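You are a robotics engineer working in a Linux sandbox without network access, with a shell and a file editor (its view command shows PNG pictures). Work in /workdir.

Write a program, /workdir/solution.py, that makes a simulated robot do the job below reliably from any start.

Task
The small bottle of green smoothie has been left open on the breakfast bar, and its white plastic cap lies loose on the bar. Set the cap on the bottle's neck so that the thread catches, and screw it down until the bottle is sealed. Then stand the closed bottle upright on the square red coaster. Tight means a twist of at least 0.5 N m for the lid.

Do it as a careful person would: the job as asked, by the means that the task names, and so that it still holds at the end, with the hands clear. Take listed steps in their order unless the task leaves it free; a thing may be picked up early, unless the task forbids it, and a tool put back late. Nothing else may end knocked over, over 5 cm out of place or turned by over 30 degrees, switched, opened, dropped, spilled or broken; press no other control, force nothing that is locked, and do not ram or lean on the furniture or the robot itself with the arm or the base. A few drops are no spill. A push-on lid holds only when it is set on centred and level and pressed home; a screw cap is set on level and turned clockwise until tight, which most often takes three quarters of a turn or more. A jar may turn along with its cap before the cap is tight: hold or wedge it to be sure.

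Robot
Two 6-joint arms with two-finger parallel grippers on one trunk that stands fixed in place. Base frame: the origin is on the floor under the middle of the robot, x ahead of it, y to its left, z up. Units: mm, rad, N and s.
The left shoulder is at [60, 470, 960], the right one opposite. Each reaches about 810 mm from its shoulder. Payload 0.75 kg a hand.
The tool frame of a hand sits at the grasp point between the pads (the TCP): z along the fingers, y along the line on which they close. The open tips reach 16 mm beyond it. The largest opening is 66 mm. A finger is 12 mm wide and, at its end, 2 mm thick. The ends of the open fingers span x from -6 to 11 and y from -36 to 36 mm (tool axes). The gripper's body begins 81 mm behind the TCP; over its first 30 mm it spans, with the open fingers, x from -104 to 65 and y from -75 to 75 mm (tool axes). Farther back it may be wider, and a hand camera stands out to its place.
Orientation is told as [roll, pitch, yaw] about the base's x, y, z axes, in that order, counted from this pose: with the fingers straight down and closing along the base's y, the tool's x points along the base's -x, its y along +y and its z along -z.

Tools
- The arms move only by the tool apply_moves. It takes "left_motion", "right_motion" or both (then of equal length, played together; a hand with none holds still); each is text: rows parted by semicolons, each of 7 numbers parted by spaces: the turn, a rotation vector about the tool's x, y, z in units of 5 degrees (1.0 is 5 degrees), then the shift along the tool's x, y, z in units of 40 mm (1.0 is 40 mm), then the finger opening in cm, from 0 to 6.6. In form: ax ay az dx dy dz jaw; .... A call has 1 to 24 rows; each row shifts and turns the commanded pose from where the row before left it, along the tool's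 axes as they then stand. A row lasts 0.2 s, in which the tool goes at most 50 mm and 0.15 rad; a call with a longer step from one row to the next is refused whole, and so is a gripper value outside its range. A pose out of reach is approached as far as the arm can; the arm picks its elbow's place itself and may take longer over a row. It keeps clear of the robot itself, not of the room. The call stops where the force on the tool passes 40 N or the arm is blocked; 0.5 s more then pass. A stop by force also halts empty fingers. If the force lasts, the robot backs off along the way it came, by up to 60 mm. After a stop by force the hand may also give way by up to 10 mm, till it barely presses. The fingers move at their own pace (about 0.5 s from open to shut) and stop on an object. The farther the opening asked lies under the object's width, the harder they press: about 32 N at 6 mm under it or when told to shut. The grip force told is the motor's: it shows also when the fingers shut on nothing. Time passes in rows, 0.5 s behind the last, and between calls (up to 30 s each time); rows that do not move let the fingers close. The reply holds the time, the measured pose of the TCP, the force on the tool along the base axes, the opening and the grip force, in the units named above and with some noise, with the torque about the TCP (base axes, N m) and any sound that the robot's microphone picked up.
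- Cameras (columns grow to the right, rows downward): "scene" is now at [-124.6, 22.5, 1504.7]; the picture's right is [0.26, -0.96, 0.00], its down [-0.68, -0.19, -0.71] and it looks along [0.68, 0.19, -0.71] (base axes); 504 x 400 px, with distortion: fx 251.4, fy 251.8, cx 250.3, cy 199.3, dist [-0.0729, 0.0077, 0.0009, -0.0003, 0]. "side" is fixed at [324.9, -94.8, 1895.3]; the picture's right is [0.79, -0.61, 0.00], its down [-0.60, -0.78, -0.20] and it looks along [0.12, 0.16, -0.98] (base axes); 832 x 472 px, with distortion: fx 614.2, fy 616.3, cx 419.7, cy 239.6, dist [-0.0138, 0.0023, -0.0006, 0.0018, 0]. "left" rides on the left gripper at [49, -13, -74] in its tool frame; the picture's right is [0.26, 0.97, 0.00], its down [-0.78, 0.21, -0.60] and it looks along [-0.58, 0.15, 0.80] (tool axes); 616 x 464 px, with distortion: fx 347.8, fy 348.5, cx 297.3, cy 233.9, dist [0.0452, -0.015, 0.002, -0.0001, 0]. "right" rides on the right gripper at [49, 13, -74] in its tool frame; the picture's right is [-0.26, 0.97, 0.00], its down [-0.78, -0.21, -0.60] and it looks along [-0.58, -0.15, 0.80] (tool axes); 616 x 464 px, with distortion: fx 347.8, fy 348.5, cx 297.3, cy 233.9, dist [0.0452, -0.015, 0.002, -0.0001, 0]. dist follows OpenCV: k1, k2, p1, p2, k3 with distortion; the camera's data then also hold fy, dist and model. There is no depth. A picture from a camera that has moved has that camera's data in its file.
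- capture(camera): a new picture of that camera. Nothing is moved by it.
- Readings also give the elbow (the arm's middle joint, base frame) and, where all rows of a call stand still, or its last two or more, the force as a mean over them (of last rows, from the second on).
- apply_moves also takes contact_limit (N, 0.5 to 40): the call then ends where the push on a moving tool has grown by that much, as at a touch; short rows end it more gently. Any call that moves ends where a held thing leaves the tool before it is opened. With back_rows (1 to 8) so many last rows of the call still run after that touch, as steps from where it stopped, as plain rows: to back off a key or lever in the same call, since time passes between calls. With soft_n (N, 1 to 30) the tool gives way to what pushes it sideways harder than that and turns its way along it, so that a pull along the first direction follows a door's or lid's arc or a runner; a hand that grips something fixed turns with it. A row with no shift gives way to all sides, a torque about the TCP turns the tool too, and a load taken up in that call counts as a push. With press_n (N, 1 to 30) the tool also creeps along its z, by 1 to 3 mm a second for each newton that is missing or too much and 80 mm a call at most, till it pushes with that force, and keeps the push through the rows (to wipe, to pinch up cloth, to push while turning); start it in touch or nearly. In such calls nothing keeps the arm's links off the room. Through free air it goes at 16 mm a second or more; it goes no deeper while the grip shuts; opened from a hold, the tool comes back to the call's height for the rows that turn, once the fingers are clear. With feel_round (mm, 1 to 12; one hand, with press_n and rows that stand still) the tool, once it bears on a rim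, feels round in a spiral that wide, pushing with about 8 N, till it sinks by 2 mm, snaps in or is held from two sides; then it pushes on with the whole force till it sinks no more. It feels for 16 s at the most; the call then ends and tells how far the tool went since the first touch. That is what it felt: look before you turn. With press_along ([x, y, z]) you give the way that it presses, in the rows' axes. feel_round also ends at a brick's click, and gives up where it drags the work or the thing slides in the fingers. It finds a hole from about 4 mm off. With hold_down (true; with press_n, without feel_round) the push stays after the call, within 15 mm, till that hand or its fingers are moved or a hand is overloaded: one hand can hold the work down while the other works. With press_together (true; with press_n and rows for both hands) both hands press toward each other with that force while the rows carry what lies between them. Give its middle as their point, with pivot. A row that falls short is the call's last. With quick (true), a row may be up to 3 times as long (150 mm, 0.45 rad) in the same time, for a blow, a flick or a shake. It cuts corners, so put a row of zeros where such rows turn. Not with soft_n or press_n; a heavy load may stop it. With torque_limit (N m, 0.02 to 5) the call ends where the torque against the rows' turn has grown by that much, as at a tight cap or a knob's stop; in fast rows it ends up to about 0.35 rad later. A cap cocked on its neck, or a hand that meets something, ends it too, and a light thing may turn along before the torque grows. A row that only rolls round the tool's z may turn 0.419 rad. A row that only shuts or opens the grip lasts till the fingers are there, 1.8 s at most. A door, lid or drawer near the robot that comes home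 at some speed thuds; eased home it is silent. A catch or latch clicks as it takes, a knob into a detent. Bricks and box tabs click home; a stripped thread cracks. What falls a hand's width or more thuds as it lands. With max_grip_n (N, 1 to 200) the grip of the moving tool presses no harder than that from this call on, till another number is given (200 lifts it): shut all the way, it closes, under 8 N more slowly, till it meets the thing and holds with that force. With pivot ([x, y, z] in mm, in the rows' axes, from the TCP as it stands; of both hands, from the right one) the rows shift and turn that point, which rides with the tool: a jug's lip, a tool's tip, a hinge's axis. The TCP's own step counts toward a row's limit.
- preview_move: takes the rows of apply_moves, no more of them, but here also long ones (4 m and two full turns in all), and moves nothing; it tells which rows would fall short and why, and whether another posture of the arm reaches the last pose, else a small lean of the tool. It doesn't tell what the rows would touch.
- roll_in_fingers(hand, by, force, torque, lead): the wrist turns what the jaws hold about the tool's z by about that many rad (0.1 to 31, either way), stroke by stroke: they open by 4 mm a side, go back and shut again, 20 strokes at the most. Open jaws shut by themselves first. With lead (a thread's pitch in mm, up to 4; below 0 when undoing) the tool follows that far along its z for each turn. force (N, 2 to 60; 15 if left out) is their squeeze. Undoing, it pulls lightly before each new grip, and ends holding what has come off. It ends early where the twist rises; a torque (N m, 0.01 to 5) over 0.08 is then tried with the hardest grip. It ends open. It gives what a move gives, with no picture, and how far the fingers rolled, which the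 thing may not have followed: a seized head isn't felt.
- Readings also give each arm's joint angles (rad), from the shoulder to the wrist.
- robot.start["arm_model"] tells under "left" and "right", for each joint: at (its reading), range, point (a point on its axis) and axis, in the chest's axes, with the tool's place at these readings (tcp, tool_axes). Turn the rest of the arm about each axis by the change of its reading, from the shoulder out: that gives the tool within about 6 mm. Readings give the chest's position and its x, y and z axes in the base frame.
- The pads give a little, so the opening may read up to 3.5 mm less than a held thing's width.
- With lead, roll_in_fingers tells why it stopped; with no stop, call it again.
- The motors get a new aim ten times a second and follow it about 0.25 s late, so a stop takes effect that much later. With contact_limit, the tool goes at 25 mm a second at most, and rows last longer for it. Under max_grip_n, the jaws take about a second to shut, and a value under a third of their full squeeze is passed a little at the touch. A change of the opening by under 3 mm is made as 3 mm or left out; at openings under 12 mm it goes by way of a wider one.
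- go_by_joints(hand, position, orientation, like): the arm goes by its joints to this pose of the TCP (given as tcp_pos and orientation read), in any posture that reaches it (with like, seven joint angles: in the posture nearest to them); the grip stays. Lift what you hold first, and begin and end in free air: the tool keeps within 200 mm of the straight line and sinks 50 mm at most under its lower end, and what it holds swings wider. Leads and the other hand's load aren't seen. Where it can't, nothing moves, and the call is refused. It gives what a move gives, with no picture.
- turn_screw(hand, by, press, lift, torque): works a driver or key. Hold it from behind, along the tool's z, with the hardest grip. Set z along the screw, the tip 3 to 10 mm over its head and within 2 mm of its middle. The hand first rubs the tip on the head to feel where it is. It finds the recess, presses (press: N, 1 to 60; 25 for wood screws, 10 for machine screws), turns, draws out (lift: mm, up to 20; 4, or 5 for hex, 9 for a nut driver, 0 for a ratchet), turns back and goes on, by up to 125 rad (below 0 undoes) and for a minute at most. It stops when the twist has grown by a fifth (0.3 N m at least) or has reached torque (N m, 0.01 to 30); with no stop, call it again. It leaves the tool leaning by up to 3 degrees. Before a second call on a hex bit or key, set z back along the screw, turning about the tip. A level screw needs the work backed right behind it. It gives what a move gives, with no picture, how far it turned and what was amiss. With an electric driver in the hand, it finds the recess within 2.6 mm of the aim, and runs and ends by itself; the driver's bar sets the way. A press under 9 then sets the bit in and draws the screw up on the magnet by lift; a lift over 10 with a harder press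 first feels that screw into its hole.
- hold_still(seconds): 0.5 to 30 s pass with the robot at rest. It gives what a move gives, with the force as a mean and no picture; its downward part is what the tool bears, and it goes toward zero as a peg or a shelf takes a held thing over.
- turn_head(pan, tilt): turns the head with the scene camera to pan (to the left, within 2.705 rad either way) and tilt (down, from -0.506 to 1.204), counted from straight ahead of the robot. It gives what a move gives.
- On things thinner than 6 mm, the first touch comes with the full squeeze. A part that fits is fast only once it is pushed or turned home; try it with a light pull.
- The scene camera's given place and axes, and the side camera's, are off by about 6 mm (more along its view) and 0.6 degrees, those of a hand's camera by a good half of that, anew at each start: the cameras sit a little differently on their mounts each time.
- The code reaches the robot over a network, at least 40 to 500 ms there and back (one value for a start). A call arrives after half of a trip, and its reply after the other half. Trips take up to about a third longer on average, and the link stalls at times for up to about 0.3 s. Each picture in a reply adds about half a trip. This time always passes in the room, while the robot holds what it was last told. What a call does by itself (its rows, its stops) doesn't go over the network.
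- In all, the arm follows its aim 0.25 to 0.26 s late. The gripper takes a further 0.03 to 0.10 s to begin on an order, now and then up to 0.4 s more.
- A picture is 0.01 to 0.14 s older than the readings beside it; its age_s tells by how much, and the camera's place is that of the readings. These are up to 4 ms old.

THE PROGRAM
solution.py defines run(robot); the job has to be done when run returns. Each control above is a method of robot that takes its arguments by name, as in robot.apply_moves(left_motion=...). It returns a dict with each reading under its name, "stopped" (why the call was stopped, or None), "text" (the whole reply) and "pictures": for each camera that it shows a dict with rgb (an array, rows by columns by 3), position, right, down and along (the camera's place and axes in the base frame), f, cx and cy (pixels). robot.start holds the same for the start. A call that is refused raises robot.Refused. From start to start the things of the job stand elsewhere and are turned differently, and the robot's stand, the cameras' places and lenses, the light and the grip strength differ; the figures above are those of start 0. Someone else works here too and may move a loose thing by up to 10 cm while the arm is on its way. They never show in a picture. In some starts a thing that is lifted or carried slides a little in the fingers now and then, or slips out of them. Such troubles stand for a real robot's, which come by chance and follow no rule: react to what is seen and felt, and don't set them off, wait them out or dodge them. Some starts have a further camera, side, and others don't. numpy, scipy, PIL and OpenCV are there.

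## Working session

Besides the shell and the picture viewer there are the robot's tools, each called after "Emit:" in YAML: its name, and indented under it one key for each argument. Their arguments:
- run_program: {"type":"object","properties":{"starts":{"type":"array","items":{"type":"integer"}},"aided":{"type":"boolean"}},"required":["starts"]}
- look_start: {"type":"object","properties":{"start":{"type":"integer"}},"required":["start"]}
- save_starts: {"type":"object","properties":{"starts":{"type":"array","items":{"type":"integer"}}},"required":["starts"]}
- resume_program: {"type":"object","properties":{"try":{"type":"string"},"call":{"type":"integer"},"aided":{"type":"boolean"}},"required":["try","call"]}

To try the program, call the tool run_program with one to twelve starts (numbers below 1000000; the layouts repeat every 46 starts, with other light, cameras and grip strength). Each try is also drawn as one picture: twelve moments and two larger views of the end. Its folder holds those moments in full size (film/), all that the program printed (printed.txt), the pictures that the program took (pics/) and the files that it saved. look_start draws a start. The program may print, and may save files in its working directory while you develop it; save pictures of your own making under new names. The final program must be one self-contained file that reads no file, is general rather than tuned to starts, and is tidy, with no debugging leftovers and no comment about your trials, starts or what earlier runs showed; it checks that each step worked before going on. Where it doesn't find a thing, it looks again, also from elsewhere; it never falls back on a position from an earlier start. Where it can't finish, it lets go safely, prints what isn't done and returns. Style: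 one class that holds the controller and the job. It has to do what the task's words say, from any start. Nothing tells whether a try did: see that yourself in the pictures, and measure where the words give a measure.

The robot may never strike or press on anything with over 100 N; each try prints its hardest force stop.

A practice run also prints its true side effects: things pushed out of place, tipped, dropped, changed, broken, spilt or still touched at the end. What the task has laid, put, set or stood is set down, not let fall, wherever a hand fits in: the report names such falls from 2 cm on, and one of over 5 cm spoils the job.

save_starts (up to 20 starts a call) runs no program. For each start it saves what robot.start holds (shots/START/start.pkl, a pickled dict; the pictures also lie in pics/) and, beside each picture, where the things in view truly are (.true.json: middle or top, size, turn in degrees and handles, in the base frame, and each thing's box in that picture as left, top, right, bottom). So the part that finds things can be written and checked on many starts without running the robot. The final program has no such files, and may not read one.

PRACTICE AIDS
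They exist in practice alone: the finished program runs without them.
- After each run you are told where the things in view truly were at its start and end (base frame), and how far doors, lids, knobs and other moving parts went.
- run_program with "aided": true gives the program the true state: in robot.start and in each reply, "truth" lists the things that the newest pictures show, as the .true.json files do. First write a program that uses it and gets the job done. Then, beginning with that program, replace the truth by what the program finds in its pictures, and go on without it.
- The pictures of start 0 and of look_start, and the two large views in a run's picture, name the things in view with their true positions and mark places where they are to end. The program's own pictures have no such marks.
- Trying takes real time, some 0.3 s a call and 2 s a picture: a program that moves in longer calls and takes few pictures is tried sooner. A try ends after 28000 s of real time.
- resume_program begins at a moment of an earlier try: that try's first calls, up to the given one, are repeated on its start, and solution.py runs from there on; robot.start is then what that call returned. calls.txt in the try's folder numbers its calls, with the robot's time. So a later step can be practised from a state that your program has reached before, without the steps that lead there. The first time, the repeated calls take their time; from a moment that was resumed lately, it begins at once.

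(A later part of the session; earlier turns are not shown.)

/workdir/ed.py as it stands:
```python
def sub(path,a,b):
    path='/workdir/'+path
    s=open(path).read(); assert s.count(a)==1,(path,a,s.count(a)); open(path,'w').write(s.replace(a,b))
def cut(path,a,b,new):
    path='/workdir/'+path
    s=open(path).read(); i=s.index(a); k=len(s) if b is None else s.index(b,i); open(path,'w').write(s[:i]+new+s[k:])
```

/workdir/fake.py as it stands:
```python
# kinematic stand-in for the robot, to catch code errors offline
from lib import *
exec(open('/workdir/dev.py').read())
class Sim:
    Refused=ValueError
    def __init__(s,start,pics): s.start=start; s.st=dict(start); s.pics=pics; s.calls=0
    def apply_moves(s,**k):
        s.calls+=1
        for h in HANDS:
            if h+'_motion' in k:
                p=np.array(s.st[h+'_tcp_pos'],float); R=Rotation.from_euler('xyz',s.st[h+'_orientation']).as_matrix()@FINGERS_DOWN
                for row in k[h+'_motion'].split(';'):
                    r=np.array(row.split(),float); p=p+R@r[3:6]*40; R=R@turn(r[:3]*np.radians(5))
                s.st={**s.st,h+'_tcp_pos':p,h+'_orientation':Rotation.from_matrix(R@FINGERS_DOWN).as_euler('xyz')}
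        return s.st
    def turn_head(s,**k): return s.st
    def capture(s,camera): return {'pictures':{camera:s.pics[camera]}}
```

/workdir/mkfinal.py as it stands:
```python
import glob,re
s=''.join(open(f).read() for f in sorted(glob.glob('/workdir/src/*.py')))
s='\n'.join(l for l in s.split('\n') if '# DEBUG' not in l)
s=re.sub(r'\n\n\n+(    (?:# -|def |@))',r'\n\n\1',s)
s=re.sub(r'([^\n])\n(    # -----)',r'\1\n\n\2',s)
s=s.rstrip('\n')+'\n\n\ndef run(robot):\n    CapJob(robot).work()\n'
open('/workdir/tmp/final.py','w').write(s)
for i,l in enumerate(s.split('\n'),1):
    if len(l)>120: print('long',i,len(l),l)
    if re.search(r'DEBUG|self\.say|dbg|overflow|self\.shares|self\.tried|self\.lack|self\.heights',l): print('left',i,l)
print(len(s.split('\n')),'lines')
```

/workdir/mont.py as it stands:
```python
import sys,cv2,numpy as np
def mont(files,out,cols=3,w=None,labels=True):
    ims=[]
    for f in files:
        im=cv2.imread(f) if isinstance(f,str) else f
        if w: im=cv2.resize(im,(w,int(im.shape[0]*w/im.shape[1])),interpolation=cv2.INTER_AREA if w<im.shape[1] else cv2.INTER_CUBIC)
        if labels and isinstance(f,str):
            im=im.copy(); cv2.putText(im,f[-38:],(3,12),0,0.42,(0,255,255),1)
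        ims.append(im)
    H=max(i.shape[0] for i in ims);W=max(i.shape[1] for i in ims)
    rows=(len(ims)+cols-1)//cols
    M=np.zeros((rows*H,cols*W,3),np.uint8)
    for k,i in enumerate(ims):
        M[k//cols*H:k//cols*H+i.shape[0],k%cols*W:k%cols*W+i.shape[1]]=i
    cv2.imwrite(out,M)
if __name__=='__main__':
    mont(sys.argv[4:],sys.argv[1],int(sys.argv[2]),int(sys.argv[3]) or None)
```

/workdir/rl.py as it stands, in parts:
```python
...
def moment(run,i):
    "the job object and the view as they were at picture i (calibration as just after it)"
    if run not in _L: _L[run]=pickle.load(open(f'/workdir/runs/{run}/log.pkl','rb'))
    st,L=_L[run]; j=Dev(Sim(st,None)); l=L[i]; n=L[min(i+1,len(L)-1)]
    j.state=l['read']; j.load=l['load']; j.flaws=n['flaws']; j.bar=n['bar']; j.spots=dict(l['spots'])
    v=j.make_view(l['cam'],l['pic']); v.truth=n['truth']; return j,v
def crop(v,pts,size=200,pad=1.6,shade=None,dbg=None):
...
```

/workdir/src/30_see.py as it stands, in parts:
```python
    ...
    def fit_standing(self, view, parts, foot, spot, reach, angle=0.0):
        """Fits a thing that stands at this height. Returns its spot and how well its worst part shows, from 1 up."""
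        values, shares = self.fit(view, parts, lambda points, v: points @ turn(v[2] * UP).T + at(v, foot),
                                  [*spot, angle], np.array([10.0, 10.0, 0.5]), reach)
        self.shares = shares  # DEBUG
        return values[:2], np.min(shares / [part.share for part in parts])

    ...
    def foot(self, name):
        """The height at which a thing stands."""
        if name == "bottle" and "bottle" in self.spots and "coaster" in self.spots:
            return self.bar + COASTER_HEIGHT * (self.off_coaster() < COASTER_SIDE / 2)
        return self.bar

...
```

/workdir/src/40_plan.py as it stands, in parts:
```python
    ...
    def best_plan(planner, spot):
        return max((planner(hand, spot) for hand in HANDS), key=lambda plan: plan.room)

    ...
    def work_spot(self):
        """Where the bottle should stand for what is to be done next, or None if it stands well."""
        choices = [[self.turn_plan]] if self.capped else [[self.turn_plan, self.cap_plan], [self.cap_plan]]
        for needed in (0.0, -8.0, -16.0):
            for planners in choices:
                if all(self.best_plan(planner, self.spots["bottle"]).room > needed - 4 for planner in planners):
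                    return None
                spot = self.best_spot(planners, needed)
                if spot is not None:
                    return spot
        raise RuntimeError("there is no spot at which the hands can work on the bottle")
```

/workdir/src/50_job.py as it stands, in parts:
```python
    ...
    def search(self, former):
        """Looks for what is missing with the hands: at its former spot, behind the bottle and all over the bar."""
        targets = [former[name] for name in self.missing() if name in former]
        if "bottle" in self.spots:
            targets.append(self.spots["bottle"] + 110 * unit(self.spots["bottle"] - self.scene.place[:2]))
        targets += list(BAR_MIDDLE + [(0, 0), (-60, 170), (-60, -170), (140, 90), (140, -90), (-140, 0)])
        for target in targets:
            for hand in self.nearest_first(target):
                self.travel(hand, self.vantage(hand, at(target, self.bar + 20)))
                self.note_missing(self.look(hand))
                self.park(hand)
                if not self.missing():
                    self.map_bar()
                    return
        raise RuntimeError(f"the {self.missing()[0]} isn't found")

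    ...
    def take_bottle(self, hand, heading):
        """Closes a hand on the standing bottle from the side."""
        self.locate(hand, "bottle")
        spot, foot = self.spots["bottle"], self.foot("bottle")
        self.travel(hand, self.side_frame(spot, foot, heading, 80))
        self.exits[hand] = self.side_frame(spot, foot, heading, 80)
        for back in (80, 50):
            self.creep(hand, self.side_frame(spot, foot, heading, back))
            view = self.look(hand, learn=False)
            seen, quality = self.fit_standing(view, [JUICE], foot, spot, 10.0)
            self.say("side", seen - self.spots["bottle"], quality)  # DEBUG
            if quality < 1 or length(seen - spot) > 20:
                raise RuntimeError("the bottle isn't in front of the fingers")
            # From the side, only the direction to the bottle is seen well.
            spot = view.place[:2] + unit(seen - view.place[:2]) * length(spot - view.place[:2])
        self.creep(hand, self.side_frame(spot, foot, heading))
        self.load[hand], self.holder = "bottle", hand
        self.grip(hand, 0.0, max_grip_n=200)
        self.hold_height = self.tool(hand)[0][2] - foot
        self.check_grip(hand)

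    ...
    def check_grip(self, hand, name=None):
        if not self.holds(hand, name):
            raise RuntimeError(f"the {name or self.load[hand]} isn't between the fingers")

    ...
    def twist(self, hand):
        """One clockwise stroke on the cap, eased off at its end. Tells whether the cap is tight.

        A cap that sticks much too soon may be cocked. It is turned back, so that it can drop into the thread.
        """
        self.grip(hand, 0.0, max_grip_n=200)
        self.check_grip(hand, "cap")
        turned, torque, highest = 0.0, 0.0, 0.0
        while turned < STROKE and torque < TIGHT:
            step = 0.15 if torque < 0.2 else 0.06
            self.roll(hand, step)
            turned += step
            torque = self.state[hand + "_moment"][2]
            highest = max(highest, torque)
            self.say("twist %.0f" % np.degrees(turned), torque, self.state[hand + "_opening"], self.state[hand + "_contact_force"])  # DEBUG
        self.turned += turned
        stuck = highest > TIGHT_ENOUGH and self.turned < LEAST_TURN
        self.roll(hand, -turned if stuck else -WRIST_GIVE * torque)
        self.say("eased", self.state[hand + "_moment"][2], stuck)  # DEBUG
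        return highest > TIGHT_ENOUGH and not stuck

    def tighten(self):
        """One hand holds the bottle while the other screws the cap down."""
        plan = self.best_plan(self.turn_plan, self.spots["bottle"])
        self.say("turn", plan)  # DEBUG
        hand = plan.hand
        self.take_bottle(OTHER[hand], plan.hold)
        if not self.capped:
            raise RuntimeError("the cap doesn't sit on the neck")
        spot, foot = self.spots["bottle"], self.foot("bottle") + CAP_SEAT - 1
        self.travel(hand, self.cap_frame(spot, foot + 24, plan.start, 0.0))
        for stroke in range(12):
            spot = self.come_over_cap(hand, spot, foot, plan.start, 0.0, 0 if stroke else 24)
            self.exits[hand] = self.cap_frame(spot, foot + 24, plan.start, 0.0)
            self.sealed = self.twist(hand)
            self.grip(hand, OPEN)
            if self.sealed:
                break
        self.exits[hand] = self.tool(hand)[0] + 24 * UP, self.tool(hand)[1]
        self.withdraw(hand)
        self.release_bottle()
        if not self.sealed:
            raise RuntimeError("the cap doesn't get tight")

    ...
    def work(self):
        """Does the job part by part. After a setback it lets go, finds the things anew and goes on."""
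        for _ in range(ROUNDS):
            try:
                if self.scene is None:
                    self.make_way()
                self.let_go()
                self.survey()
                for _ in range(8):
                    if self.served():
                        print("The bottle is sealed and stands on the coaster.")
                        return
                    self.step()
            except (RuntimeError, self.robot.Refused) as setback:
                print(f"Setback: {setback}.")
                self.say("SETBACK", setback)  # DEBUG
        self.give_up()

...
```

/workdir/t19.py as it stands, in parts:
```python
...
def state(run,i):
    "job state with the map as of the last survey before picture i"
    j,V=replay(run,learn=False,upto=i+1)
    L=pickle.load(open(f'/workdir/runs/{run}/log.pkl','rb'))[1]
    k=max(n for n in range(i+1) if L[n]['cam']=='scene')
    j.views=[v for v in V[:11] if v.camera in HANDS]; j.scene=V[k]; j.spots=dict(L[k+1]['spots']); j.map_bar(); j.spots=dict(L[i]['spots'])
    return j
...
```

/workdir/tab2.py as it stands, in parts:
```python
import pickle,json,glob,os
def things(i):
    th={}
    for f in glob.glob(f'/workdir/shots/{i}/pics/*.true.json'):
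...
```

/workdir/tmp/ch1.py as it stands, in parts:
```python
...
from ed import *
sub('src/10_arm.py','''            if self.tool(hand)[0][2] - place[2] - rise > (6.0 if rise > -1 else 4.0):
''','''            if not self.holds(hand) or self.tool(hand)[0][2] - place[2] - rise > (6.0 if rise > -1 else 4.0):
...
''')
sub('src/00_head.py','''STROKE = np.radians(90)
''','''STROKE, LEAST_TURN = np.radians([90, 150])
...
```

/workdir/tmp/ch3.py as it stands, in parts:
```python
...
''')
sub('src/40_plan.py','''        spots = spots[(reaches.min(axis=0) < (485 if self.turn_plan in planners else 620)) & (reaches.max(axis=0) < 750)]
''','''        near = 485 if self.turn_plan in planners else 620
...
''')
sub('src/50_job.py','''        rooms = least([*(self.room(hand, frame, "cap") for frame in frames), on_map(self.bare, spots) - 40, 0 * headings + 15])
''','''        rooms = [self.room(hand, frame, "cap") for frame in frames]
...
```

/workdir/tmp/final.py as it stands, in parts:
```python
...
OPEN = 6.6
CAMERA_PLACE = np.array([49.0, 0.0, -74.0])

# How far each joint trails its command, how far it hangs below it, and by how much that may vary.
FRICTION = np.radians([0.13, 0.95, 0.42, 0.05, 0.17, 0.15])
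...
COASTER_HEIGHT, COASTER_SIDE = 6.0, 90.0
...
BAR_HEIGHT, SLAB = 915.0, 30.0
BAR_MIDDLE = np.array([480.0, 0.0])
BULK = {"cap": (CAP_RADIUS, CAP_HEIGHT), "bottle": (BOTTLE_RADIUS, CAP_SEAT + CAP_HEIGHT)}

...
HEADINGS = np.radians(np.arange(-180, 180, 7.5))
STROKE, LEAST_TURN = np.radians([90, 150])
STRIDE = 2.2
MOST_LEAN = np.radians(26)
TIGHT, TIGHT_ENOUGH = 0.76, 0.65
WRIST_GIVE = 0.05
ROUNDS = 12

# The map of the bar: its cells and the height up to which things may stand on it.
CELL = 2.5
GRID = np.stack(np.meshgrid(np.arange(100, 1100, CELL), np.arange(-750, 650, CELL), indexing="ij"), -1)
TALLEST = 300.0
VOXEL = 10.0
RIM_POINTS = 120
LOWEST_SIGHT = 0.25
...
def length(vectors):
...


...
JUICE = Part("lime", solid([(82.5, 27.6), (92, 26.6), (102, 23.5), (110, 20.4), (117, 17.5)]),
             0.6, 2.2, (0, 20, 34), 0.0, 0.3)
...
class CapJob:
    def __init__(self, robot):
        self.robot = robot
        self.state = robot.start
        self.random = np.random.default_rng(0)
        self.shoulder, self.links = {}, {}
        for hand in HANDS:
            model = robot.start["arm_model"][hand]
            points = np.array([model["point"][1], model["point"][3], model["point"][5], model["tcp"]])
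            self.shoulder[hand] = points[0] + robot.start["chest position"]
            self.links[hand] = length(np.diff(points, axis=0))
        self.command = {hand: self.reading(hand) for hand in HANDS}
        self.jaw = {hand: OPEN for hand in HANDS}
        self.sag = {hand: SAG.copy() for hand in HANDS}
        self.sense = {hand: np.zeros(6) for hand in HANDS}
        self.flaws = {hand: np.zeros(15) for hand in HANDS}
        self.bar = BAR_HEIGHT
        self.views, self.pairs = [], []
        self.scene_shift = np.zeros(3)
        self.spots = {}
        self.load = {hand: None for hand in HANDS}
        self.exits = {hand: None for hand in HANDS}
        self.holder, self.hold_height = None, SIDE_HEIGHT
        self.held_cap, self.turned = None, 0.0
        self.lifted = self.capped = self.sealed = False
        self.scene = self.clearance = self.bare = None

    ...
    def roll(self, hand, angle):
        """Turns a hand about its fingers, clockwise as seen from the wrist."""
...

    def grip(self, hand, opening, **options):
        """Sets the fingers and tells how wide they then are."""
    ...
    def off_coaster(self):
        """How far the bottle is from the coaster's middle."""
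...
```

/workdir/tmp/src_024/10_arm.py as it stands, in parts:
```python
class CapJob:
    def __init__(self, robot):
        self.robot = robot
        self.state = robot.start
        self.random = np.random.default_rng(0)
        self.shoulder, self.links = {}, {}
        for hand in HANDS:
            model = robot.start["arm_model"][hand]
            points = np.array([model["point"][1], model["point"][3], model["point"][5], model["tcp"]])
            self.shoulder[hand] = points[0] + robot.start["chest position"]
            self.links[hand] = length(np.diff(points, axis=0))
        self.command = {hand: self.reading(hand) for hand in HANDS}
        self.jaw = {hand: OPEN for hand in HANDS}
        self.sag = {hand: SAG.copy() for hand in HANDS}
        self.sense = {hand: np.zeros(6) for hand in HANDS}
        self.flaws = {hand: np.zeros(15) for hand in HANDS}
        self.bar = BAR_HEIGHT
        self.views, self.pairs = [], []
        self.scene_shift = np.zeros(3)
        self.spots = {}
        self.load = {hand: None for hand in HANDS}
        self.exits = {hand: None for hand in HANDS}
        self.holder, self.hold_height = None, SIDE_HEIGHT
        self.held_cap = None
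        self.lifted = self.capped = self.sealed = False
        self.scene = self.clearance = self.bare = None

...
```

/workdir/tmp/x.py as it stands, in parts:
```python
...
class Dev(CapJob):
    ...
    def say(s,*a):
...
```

View /workdir/runs/025_start95/film.png

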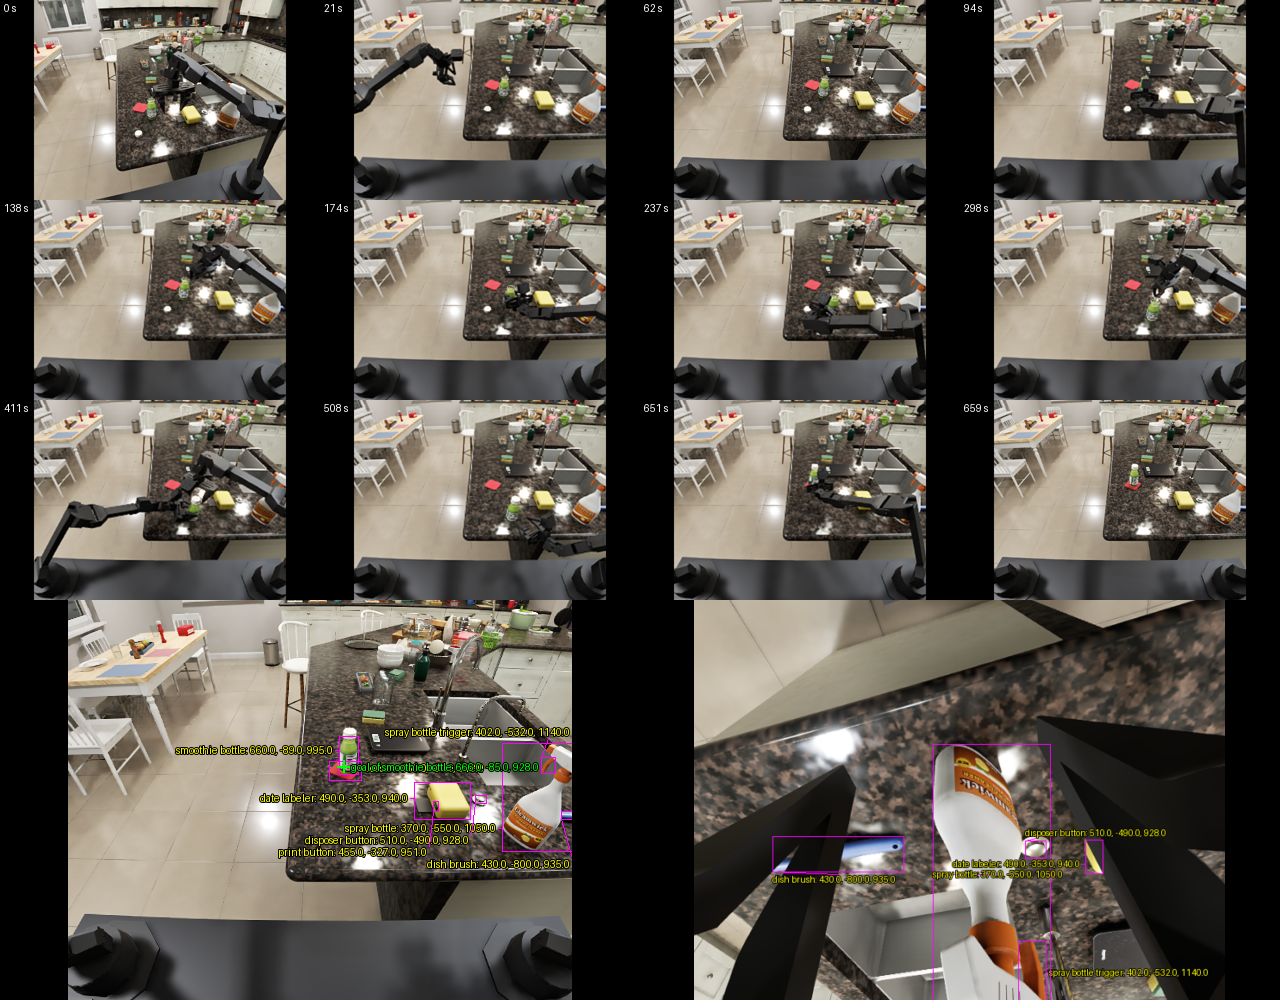

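```bash
cd /workdir && grep -n -B14 -A8 SETBACK runs/025_start96/say.txt | cut -c1-200; echo; grep -E " twist | eased" runs/025_start102/say.txt | tail -24 | cut -c1-120; cat t20.py rl.py
```

```text
17-c22 p8 52s travel right lack 0 [ 473. -190. 1141.] err [-1. -1. -2.]
18-c24 p9 57s travel right lack 0 [ 265.  -40. 1133.] err [-2.  2.  3.]
19-c26 p10 63s travel right lack 0 [ 220. -540. 1160.] err [ 2. -2. -3.]
20-c27 p11 63s note scene bottle [475.89 -29.96]  err [11.89 -3.96]
21-c27 p11 63s note scene coaster [681.93 104.22]  err [10.93 -4.78]
22-c27 p11 63s note scene cap [499.16 105.91]  err [19.16 -4.09]
23-c27 p11 63s note scene bottle [475.89 -29.96]  err [11.89 -3.96]
24-c27 p11 63s map shift [ 8.95 -0.55  0.  ] bar 915.0
25-c27 p11 63s carry [370. 165.] room=18 hand=left take=-15 put=-15
26-c28 p11 82s travel left lack 0 [ 353.   87. 1173.] err [-5. -4.  4.]
27-c29 p12 82s note left bottle [474.38 -29.91]  err [10.38 -3.91]
28-c30 p12 88s travel left lack 0 [397.  -9. 984.] err [-3. -3. -0.]
29-c32 p12 91s settle left True 2 [-0.27 -0.01 -1.43] [-0.  -0.1  0.1] [4.7, -17.2, -4.6]
30-c33 p13 91s side [3.99 1.2 ] 0.97
31:c33 p13 91s SETBACK the bottle isn't in front of the fingers
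32-c34 p13 93s grip left 6.60 65.90 0.00 [396.84  -8.8  982.67]
33-c35 p13 94s settle left True 1 [ 0.21 -0.61  1.04] [ 0.  -0.1  0.1] [-1.3, 2.0, -8.3]
34-c36 p13 100s travel left lack 0 [ 220.  540. 1160.] err [-2. -1. -2.]
35-c37 p14 100s note scene bottle [475.5  -29.87]  err [11.5  -3.87]
36-c37 p14 100s note scene coaster [681.1  103.93]  err [10.1  -5.07]
37-c37 p14 100s note scene cap [498.07 105.96]  err [18.07 -4.04]
38-c37 p14 100s note scene bottle [475.5  -29.87]  err [11.5  -3.87]
39-c37 p14 100s map shift [ 8.95 -0.55  0.  ] bar 916.0

c222 p49 363s twist 26 0.10 39.50 [2.8, -5.6, 0.4]
c223 p49 365s twist 34 0.11 39.50 [3.3, -6.0, 0.1]
c224 p49 366s twist 43 0.06 39.50 [3.9, -4.6, 0.4]
c225 p49 368s twist 52 0.09 39.50 [-4.3, 1.5, -5.2]
c226 p49 369s twist 60 0.07 39.50 [2.4, -5.7, -0.1]
c227 p49 370s twist 69 0.10 39.50 [-0.4, -3.2, -1.6]
c228 p49 372s twist 77 0.03 39.50 [6.7, -11.6, -0.2]
c229 p49 373s twist 86 0.08 39.50 [6.6, -10.9, 0.8]
c230 p49 375s twist 95 0.08 39.50 [3.2, -5.8, -0.9]
c231 p49 376s eased 0.00 False
c240 p50 397s twist 9 0.10 39.50 [9.6, -15.4, 5.2]
c241 p50 398s twist 17 0.07 39.50 [0.3, -0.7, -1.6]
c242 p50 399s twist 26 0.06 39.50 [7.4, -11.2, 2.5]
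c243 p50 401s twist 34 0.10 39.50 [-0.9, 0.7, -3.1]
c244 p50 402s twist 43 0.06 39.50 [3.4, -5.5, -0.7]
c245 p50 404s twist 52 0.08 39.50 [6.3, -10.8, -0.2]
c246 p50 405s twist 60 0.11 39.50 [6.4, -8.6, 0.5]
c247 p50 407s twist 69 0.12 39.50 [0.8, -0.9, -1.7]
c248 p50 408s twist 77 0.45 39.50 [-0.8, -2.6, -2.8]
c249 p50 409s twist 81 0.50 39.50 [5.8, -9.6, 0.1]
c250 p50 411s twist 84 0.69 39.50 [-0.2, -1.7, -2.8]
c251 p50 412s twist 88 0.71 39.50 [5.0, -10.0, 0.4]
c252 p50 413s twist 91 0.55 39.50 [5.4, -11.1, 1.0]
c253 p50 414s eased 0.29 False
from rl import *
import sys
ims=[]
for a in sys.argv[1:]:
    run,i=a.split(':'); j,v=moment(run,int(i)); v.hidden[:]=False; ims.append(crop(v,None,616)[76:540] if v.camera!='scene' else crop(v,None,616)[64:528])
mont(ims,'tmp/m.png',3 if len(ims)>4 else 2)
from fake import *
from mont import mont
from tab2 import things
def replay(run,learn=True,upto=None):
    st,L=pickle.load(open(f'/workdir/runs/{run}/log.pkl','rb'))
    j=Dev(Sim(st,None)); V=[]
    if not learn: j.flaws,j.bar,_,_=pickle.load(open(f'/workdir/runs/{run}/cal.pkl','rb'))
    for l in L[:upto]:
        j.state=l['read']; j.load=l['load']; v=j.make_view(l['cam'],l['pic']); v.state=l['read']; v.truth=l.get('truth'); v.spots=l.get('spots'); V.append(v)
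        if learn and l['cam'] in HANDS: j.learn_from(v)
    return j,V
_L={}
def moment(run,i):
    "the job object and the view as they were at picture i (calibration as just after it)"
    if run not in _L: _L[run]=pickle.load(open(f'/workdir/runs/{run}/log.pkl','rb'))
    st,L=_L[run]; j=Dev(Sim(st,None)); l=L[i]; n=L[min(i+1,len(L)-1)]
    j.state=l['read']; j.load=l['load']; j.flaws=n['flaws']; j.bar=n['bar']; j.spots=dict(l['spots'])
    v=j.make_view(l['cam'],l['pic']); v.truth=n['truth']; return j,v
def crop(v,pts,size=200,pad=1.6,shade=None,dbg=None):
    if pts is None: c=np.array(v.rgb.shape[1::-1])/2; s=v.rgb.shape[1]
    else: px=project(v,pts); c=(px.max(0)+px.min(0))/2; s=pad*np.ptp(px,axis=0).max()
    k=size/s
    M=np.array([[k,0,size/2-k*c[0]],[0,k,size/2-k*c[1]]])
    src=v.rgb[...,::-1] if shade is None else np.dstack([shade*255]*3)
    src=src.astype(np.uint8).copy(); src[v.hidden,0]=np.minimum(255,src[v.hidden,0].astype(int)+70)
    im=cv2.warpAffine(src,M,(size,size),flags=cv2.INTER_CUBIC)
    for d in ([] if dbg is None else dbg if isinstance(dbg,list) else [dbg]):
        cv2.polylines(im,[cv2.convexHull(np.round((d[1]@M[:,:2].T+M[:,2])*16).astype(np.int32))],True,(255,0,255),1,shift=4)
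        for p in d[0]: cv2.circle(im,tuple(np.round(p@M[:,:2].T+M[:,2]).astype(int)),1,(0,0,255),-1)
    return im
```

```bash
cd /workdir && grep -h " side " runs/02[2345]_*/say.txt | awk '{print $NF}' | sort -n | head -30 | tr '\n' ' '; echo; grep -h " side " runs/02[2345]_*/say.txt | wc -l; grep " side " runs/025_start96/say.txt; cat > t49.py <<'EOF'
from rl import *
import sys
ims=[]
for a in sys.argv[1:]:
    run,i=a.split(':'); j,v=moment(run,int(i))
    s,q=j.fit_standing(v,[JUICE],j.foot('bottle'),j.spots['bottle'],10.0); print(s-j.spots['bottle'],q)
    ims.append(crop(v,None,616,dbg=v.dbg)[76:540])
mont(ims,'tmp/m.png',2)
EOF
python3 t49.py 025_start96:13 025_start96:16
```

```text
0.03 0.97 1.07 1.12 1.12 1.13 1.14 1.15 1.17 1.17 1.21 1.23 1.23 1.24 1.27 1.27 1.27 1.27 1.29 1.29 1.29 1.29 1.29 1.29 1.30 1.33 1.33 1.33 1.33 1.33 
320
c33 p13 91s side [3.99 1.2 ] 0.97
c44 p16 122s side [4.93 1.28] 1.12
c48 p17 127s side [1.16 0.97] 1.37
c168 p42 306s side [-2.53 -1.59] 1.51
c172 p43 311s side [-3.93 -1.86] 1.52
c261 p49 470s side [-0.78  0.62] 1.48
c266 p50 476s side [-0.68  0.69] 1.55
[3.99 1.2 ] 0.9748427672955975
[4.93 1.28] 1.1212121212121213
```

View /workdir/tmp/m.png

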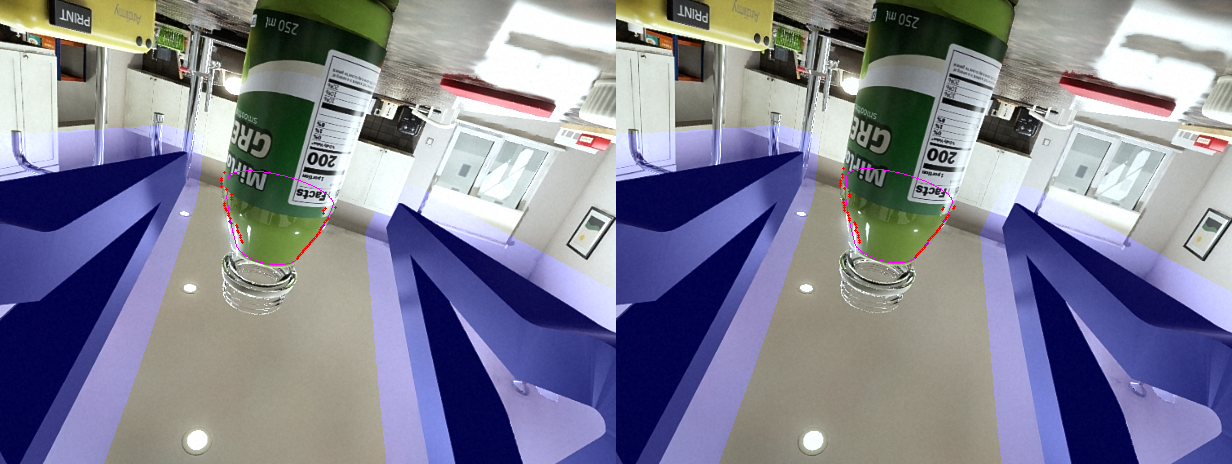

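```bash
cd /workdir && cat > tmp/ch4.py <<'EOF'
import sys,glob,re; sys.path.insert(0,'/workdir')
from ed import *
sub('src/50_job.py','if quality < 1 or length(seen - spot) > 20:','if quality < 0.7 or length(seen - spot) > 20:')
sub('src/00_head.py','ROUNDS = 12','ROUNDS = 16')
sub('src/00_head.py','''BAR_MIDDLE = np.array([480.0, 0.0])
''','')
sub('src/00_head.py','''CAMERA_PLACE = np.array([49.0, 0.0, -74.0])
''','''CAMERA_PLACE = np.array([49.0, 0.0, -74.0])
MIDDLE_OF_REACH = np.array([480.0, 0.0])
''')
s=open('/workdir/src/50_job.py').read().replace('BAR_MIDDLE','MIDDLE_OF_REACH'); open('/workdir/src/50_job.py','w').write(s)
sub('src/40_plan.py','''        for needed in (0.0, -8.0, -16.0):
            for planners in choices:
                if all(self.best_plan(planner, self.spots["bottle"]).room > needed - 4 for planner in planners):
                    return None
''','''        for needed in (0.0, -8.0, -16.0):
            for planners in choices:
                room = min(self.best_plan(planner, self.spots["bottle"]).room for planner in planners)
                if room > needed - 4 and self.off_coaster() > COASTER_SIDE / 2:
                    return None
''')
sub('src/10_arm.py','''        self.held_cap, self.turned = None, 0.0
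''','''        self.held_cap = None
        self.turned = self.torque = 0.0
''')
sub('src/10_arm.py','''        self.state = robot.start
''','''        self.setbacks = (RuntimeError, ValueError, cv2.error, robot.Refused)
        self.state = robot.start
''')
cut('src/50_job.py','        turned, torque, highest = 0.0, 0.0, 0.0','    def tighten(','''        turned = torque = self.torque = 0.0
        while turned < STROKE and torque < TIGHT:
            step = 0.15 if torque < 0.2 else 0.06
            self.roll(hand, step)
            turned += step
            torque = self.state[hand + "_moment"][2]
            self.torque = max(self.torque, torque)
            self.say("twist %.0f" % np.degrees(turned), torque, self.state[hand + "_opening"], self.state[hand + "_contact_force"])  # DEBUG
        self.turned += turned
        stuck = self.torque > TIGHT_ENOUGH and self.turned < LEAST_TURN
        self.roll(hand, -turned if stuck else -WRIST_GIVE * torque)
        self.say("eased", self.state[hand + "_moment"][2], stuck)  # DEBUG
        return self.torque > TIGHT_ENOUGH and not stuck

''')
sub('src/50_job.py','''                        print("The bottle is sealed and stands on the coaster.")
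''','''                        print(f"Done: the cap took {np.degrees(self.turned):.0f} degrees and {self.torque:.2f} N m, "
                              f"and the bottle stands {self.off_coaster():.0f} mm from the coaster's middle.")
''')
s=open('/workdir/src/50_job.py').read().replace('except (RuntimeError, self.robot.Refused) as','except self.setbacks as'); open('/workdir/src/50_job.py','w').write(s)
EOF
python3 tmp/ch4.py; python3 mkfinal.py; head -c 1500 runs/025_start95/calls.txt; ls runs/025_start95 | head -30; sed -n '/def twist/,$p' tmp/final.py
```

```text
1406 lines
1 2.3 s apply_moves
2 6.4 s apply_moves
3 7.8 s turn_head
4 7.9 s capture
5 15.1 s apply_moves
6 15.3 s capture
7 17.4 s apply_moves
8 17.6 s capture
9 20.8 s apply_moves
10 20.9 s capture
11 24.8 s apply_moves
12 24.9 s capture
13 27.3 s apply_moves
14 27.4 s capture
15 32.9 s apply_moves
16 36.7 s apply_moves
17 36.9 s capture
18 39.6 s apply_moves
19 39.7 s capture
20 42.8 s apply_moves
21 43.0 s capture
22 46.7 s apply_moves
23 46.9 s capture
24 50.5 s apply_moves
25 50.7 s capture
26 55.8 s apply_moves
27 62.1 s capture
28 76.6 s apply_moves
29 76.8 s capture
30 82.2 s apply_moves
31 83.5 s apply_moves
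32 84.7 s apply_moves
33 84.9 s capture
34 86.5 s apply_moves
35 88.0 s apply_moves
36 89.5 s apply_moves
37 89.7 s capture
38 91.3 s apply_moves
39 92.6 s apply_moves
40 94.1 s apply_moves
41 95.5 s apply_moves
42 96.8 s apply_moves
43 98.5 s apply_moves
44 98.6 s capture
45 100.2 s apply_moves
46 100.4 s capture
47 101.7 s apply_moves
48 101.9 s capture
49 103.5 s apply_moves
50 103.7 s capture
51 105.0 s apply_moves
52 106.3 s apply_moves
53 107.6 s apply_moves
54 108.9 s apply_moves
55 110.5 s apply_moves
56 112.0 s apply_moves
57 113.5 s apply_moves
58 115.0 s apply_moves
59 116.5 s apply_moves
60 118.0 s apply_moves
61 119.4 s apply_moves
62 124.0 s apply_moves
63 124.1 s capture
64 137.8 s apply_moves
65 138.0 s capture
66 143.8 s apply_moves
67 145.0 s apply_moves
68 146.3 s apply_moves
69 146.5 s capture
70 147.9 s apply_moves
71 149.4 s apply_moves
72 150.7 s appcal.pkl
calls.pkl
calls.txt
d01_map.png
d02_map.png
d03_map.png
d04_map.png
d05_map.png
d06_map.png
film
film.png
log.pkl
pics
printed.txt
say.txt
solution.py
    def twist(self, hand):
        """One clockwise stroke on the cap, eased off at its end. Tells whether the cap is tight.

        A cap that sticks much too soon may be cocked. It is turned back, so that it can drop into the thread.
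        """
        self.grip(hand, 0.0, max_grip_n=200)
        self.check_grip(hand, "cap")
        turned = torque = self.torque = 0.0
        while turned < STROKE and torque < TIGHT:
            step = 0.15 if torque < 0.2 else 0.06
            self.roll(hand, step)
            turned += step
            torque = self.state[hand + "_moment"][2]
            self.torque = max(self.torque, torque)
        self.turned += turned
        stuck = self.torque > TIGHT_ENOUGH and self.turned < LEAST_TURN
        self.roll(hand, -turned if stuck else -WRIST_GIVE * torque)
        return self.torque > TIGHT_ENOUGH and not stuck

    def tighten(self):
        """One hand holds the bottle while the other screws the cap down."""
        plan = self.best_plan(self.turn_plan, self.spots["bottle"])
        hand = plan.hand
        self.take_bottle(OTHER[hand], plan.hold)
        if not self.capped:
            raise RuntimeError("the cap doesn't sit on the neck")
        spot, foot = self.spots["bottle"], self.foot("bottle") + CAP_SEAT - 1
        self.travel(hand, self.cap_frame(spot, foot + 24, plan.start, 0.0))
        for stroke in range(12):
            spot = self.come_over_cap(hand, spot, foot, plan.start, 0.0, 0 if stroke else 24)
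            self.exits[hand] = self.cap_frame(spot, foot + 24, plan.start, 0.0)
            self.sealed = self.twist(hand)
            self.grip(hand, OPEN)
            if self.sealed:
                break
        self.exits[hand] = self.tool(hand)[0] + 24 * UP, self.tool(hand)[1]
        self.withdraw(hand)
        self.release_bottle()
        if not self.sealed:
            raise RuntimeError("the cap doesn't get tight")

    # ---------------------------------------------------------------- the job

    def serve(self):
        """Stands the bottle on the coaster, once the free hand has seen that this still lies under it."""
        self.locate(self.best_plan(self.carry_plan, self.spots["coaster"]).hand, "coaster")
        plan = self.best_plan(self.carry_plan, self.spots["coaster"])
        self.carry_bottle(self.spots["coaster"], plan)
        self.locate(OTHER[plan.hand], "coaster")
        self.park(OTHER[plan.hand])
        self.release_bottle()
        self.survey()

    def served(self):
        """Whether the job is done. Where the head leaves a doubt, a hand looks closely."""
        if self.sealed and ON_COASTER < self.off_coaster() < COASTER_SIDE / 2:
            hand = self.nearest_first(self.spots["coaster"])[0]
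            for name in ("bottle", "coaster"):
                self.locate(hand, name)
            self.park(hand)
        return self.sealed and self.off_coaster() <= ON_COASTER

    def step(self):
        """Does the next part of the job."""
        for hand in HANDS:
            if self.load[hand] == "cap":
                self.lay_cap_down(hand)
        if self.sealed:
            self.serve()
            return
        if not self.capped and self.best_plan(self.cap_plan, None).lean > MOST_LEAN:
            plan = self.best_plan(self.cap_plan, None)
            self.take_cap(plan.hand, plan.take, plan.lean)
            return
        spot = self.work_spot()
        if spot is not None:
            self.carry_bottle(spot, self.best_plan(self.carry_plan, spot))
            self.release_bottle()
        elif self.capped:
            self.tighten()
        else:
            self.set_cap()

    def let_go(self):
        """Draws the hands back from the things. Only a cap that is carried safely stays in its hand."""
        for hand in sorted(HANDS, key=lambda hand: hand == self.holder):
            if hand == self.holder:
                self.release_bottle()
            elif self.load[hand] == "cap" and self.holds(hand):
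                self.withdraw(hand)
            elif self.exits[hand] is not None or self.jaw[hand] < OPEN:
                self.release(hand)

    def work(self):
        """Does the job part by part. After a setback it lets go, finds the things anew and goes on."""
        for _ in range(ROUNDS):
            try:
                if self.scene is None:
                    self.make_way()
                self.let_go()
                self.survey()
                for _ in range(8):
                    if self.served():
                        print(f"Done: the cap took {np.degrees(self.turned):.0f} degrees and {self.torque:.2f} N m, "
                              f"and the bottle stands {self.off_coaster():.0f} mm from the coaster's middle.")
                        return
                    self.step()
            except self.setbacks as setback:
                print(f"Setback: {setback}.")
        self.give_up()

    def give_up(self):
        """Sets down what is held, takes the hands away and tells what isn't done."""
        parts = ["the cap isn't on the neck"] * (not self.capped) + ["the cap isn't tight"] * (not self.sealed)
        print("Not done:", ", ".join([*parts, "the closed bottle doesn't stand on the coaster"]) + ".")
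        try:
            self.let_go()
            for hand in HANDS:
                if self.load[hand] == "cap":
                    self.lay_cap_down(hand)
                self.park(hand)
        except self.setbacks as setback:
            print(f"The hands aren't clear: {setback}.")


def run(robot):
    CapJob(robot).work()
```

```bash
cd /workdir && cat > t50.py <<'EOF'
import glob,numpy as np,re
rows=[]
for d in sorted(glob.glob('runs/02[2345]_*')):
    L=open(d+'/say.txt').read().splitlines()
    g=[float(l.split()[7]) for l in L if ' grip ' in l and l.split()[5]=='0.00' and 50<float(l.split()[6])<56]
    c=[float(l.split()[7]) for l in L if ' grip ' in l and l.split()[5]=='0.00' and 37<float(l.split()[6])<42]
    tw=[float(l.split()[5]) for l in L if ' twist ' in l]
    if not tw: continue
    k=len(tw)
    while k>0 and tw[k-1]>0.2: k-=1
    rows.append((np.median(c),d[5:],np.median(g),np.median(tw[:k]),tw[k:]))
for r in sorted(rows): print('%.1f %s %.1f free %.2f'%r[:4],r[4])
EOF
python3 t50.py
```

```text
26.7 023_start19 27.2 free 0.08 [0.29, 0.46, 0.52, 0.63, 0.72, 0.59, 0.82]
26.8 025_start102 26.9 free 0.08 [0.45, 0.5, 0.69, 0.71, 0.55]
27.5 022_start13 28.0 free 0.08 [0.31, 0.4, 0.55, 0.7, 0.72, 0.58, 0.83]
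27.6 025_start92 28.1 free 0.07 [0.28, 0.4, 0.54, 0.65, 0.79]
27.7 023_start21 28.2 free 0.09 [0.29, 0.38, 0.49, 0.62, 0.58, 0.61, 0.86]
27.9 022_start16 27.9 free 0.08 [0.28, 0.44, 0.53, 0.64, 0.81]
27.9 023_start18 27.6 free 0.06 [0.32, 0.39, 0.55, 0.64, 0.73, 0.81]
28.5 022_start23 28.9 free 0.08 [0.31, 0.41, 0.55, 0.68, 0.71, 0.82]
28.6 022_start8 28.8 free 0.08 [0.37, 0.43, 0.54, 0.73, 0.64, 0.54, 0.81]
28.6 025_start97 28.7 free 0.10 [0.31, 0.45, 0.59, 0.63, 0.75, 0.94]
28.7 024_start64 29.0 free 0.11 [0.41, 0.5, 0.66, 0.58, 0.72, 0.79]
29.5 024_start63 30.1 free 0.08 [0.28, 0.37, 0.52, 0.62, 0.76]
30.7 023_start29 31.1 free 0.10 [0.46, 0.53, 0.68, 0.75, 0.78]
30.8 022_start11 30.9 free 0.08 [0.37, 0.5, 0.63, 0.71, 0.76]
30.8 023_start20 31.1 free 0.09 [0.33, 0.4, 0.57, 0.67, 0.78]
30.9 022_start10 30.6 free 0.06 [0.3, 0.39, 0.51, 0.59, 0.7, 0.78]
31.4 023_start24 31.8 free 0.09 [0.38, 0.52, 0.58, 0.56, 0.75, 0.6, 0.7, 0.88]
31.5 024_start67 32.1 free 0.09 [0.39, 0.42, 0.5, 0.58, 0.78]
31.6 025_start94 32.1 free 0.09 [0.23, 0.39, 0.49, 0.62, 0.7, 0.81]
31.9 022_start12 31.8 free 0.08 [0.35, 0.45, 0.59, 0.69, 0.82]
32.2 025_start117 32.7 free 0.10 [0.36, 0.47, 0.56, 0.73, 0.83]
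32.2 025_start98 32.8 free 0.06 [0.42, 0.52, 0.61, 0.72, 0.88]
32.5 022_start1 33.0 free 0.09 [0.42, 0.48, 0.54, 0.67, 0.77]
32.5 023_start26 33.1 free 0.08 [0.41, 0.5, 0.6, 0.51, 0.72]
32.6 022_start14 33.2 free 0.08 [0.23, 0.41, 0.52, 0.65, 0.76]
32.6 022_start15 33.2 free 0.08 [0.29, 0.39, 0.55, 0.65, 0.7, 0.76]
32.6 024_start68 32.8 free 0.10 [0.39, 0.52, 0.66, 0.76]
32.7 022_start9 32.7 free 0.10 [0.27, 0.39, 0.5, 0.54, 0.64, 0.7, 0.57, 0.73, 0.89]
32.7 023_start17 33.8 free 0.08 [0.34, 0.47, 0.58, 0.62, 0.71, 0.83]
32.7 023_start28 33.2 free 0.08 [0.29, 0.4, 0.56, 0.67, 0.79]
32.7 024_start55 33.2 free 0.07 [0.33, 0.42, 0.54, 0.68, 0.63, 0.86]
32.7 024_start60 33.0 free 0.08 [0.43, 0.57, 0.65, 0.6, 0.56, 0.77]
32.7 025_start104 33.2 free 0.08 [0.3, 0.39, 0.54, 0.62, 0.57, 0.61, 0.79]
32.7 025_start96 33.1 free 0.07 [0.28, 0.42, 0.53, 0.64, 0.74, 0.84]
32.8 022_start3 32.8 free 0.10 [0.31, 0.48, 0.51, 0.7, 0.74, 0.81]
32.8 025_start95 33.0 free 0.08 [0.35, 0.46, 0.58, 0.71, 0.79]
32.9 023_start22 33.0 free 0.08 [0.34, 0.4, 0.58, 0.66, 0.83]
33.0 025_start93 32.6 free 0.08 [0.44, 0.68, 0.79]
33.0 025_start99 33.1 free 0.09 [0.34, 0.48, 0.56, 0.65, 0.41, 0.73, 0.87]
33.0 023_start27 33.0 free 0.08 [0.31, 0.41, 0.56, 0.6, 0.74, 0.85]
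33.0 024_start25 33.0 free 0.08 [0.28, 0.41, 0.57, 0.65, 0.78]
33.0 025_start116 33.1 free 0.07 [0.31, 0.41, 0.47, 0.56, 0.61, 0.76]
```

```bash
cd /workdir && cat > tmp/ch5.py <<'EOF'
import sys,glob,re; sys.path.insert(0,'/workdir')
from ed import *
cut('src/50_job.py','    def twist(','    def tighten(','''    def twist(self, hand):
        """One clockwise stroke on the cap, eased off at its end. Tells whether the cap is tight.

        It is tight at the full torque, or when two strokes in a row come near that. A cap that sticks much
        too soon may be cocked: it is turned back, so that it can drop into the thread.
        """
        self.grip(hand, 0.0, max_grip_n=200)
        self.check_grip(hand, "cap")
        former = self.torque
        turned = torque = self.torque = 0.0
        while turned < STROKE and torque < TIGHT:
            step = 0.15 if torque < 0.2 else 0.06
            self.roll(hand, step)
            turned += step
            torque = self.state[hand + "_moment"][2]
            self.torque = max(self.torque, torque)
            self.say("twist %.0f" % np.degrees(turned), torque, self.state[hand + "_opening"], self.state[hand + "_contact_force"])  # DEBUG
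        self.turned += turned
        tight = torque >= TIGHT or min(former, self.torque) > NEARLY_TIGHT
        stuck = tight and self.turned < LEAST_TURN
        self.roll(hand, -turned if stuck else -WRIST_GIVE * torque)
        self.say("eased", self.state[hand + "_moment"][2], stuck)  # DEBUG
        return tight and not stuck

''')
sub('src/00_head.py','''STROKE, LEAST_TURN = np.radians([90, 150])
STRIDE = 2.2
MOST_LEAN = np.radians(26)
TIGHT, TIGHT_ENOUGH = 0.76, 0.65
WRIST_GIVE = 0.05
ROUNDS = 16
''','''MOST_LEAN = np.radians(26)
STRIDE = 2.2

# Screwing: the torques (N m) are as read, with the wrist's friction, and the wrist's give is in rad per N m.
STROKE, LEAST_TURN = np.radians([90, 150])
TIGHT, NEARLY_TIGHT = 0.76, 0.65
WRIST_GIVE = 0.05

# How often the job is taken up, the first time and after setbacks.
ROUNDS = 16
''')
EOF
python3 tmp/ch5.py; python3 mkfinal.py; cp tmp/final.py solution.py; python3 - <<'EOF'
import ast,re
s=open('/workdir/solution.py').read(); t=ast.parse(s)
names=[x.id for n in t.body if isinstance(n,ast.Assign) for tg in n.targets for x in ast.walk(tg) if isinstance(x,ast.Name)]
names+=[n.name for n in ast.walk(t) if isinstance(n,ast.FunctionDef)]
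names+=[a.asname or a.name for n in t.body if isinstance(n,(ast.Import,ast.ImportFrom)) for a in n.names]
print('used once:',[n for n in names if len(re.findall(r'\b'+n+r'\b',s))<2])
attrs=set(re.findall(r'self\.(\w+)',s)); defs={n.name for n in ast.walk(t) if isinstance(n,ast.FunctionDef)}
init=s[s.index('def __init__'):s.index('# ------')]
print('not in init:',[a for a in attrs if a not in defs and 'self.'+a not in init])
print('attr once:',[a for a in attrs if len(re.findall(r'self\.'+a+r'\b',s))<2 and a not in defs])
# unused locals
for f in ast.walk(t):
    if isinstance(f,ast.FunctionDef):
        st={x.id for x in ast.walk(f) if isinstance(x,ast.Name) and isinstance(x.ctx,ast.Store)}|{a.arg for a in f.args.args}
        ld={x.id for x in ast.walk(f) if isinstance(x,ast.Name) and isinstance(x.ctx,ast.Load)}
        if st-ld-{'_','self'}: print(f.name,st-ld)
        import builtins
        und=ld-st-set(names)-set(dir(builtins))-{'self','CapJob'}-{a.arg for g in ast.walk(f) if isinstance(g,(ast.Lambda,ast.FunctionDef)) for a in g.args.args}
        if und: print('outer names',f.name,und)
exec(s,{})
EOF
grep -n "open(\|pickle\|imwrite\|truth" solution.py
```

```text
1413 lines
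used once: ['run', '__init__']
not in init: []
attr once: []
outer names play {'options'}
outer names grip {'options'}
outer names work {'setback'}
outer names give_up {'setback'}
outer names unpack {'centre', 'spread'}
outer names misfit {'pairs'}
outer names gaps {'mix', 'first', 'second', 'used', 'found', 'weak', 'spots', 'normals', 'view'}
outer names fit {'view', 'hinge', 'axes'}
outer names mean {'seen'}
outer names over_spot {'heading'}
outer names stride_to {'hold_height', 'hand'}
outer names over_neck {'plan', 'seat'}
outer names gaps {'parts', 'rims', 'allowed', 'pose'}
```

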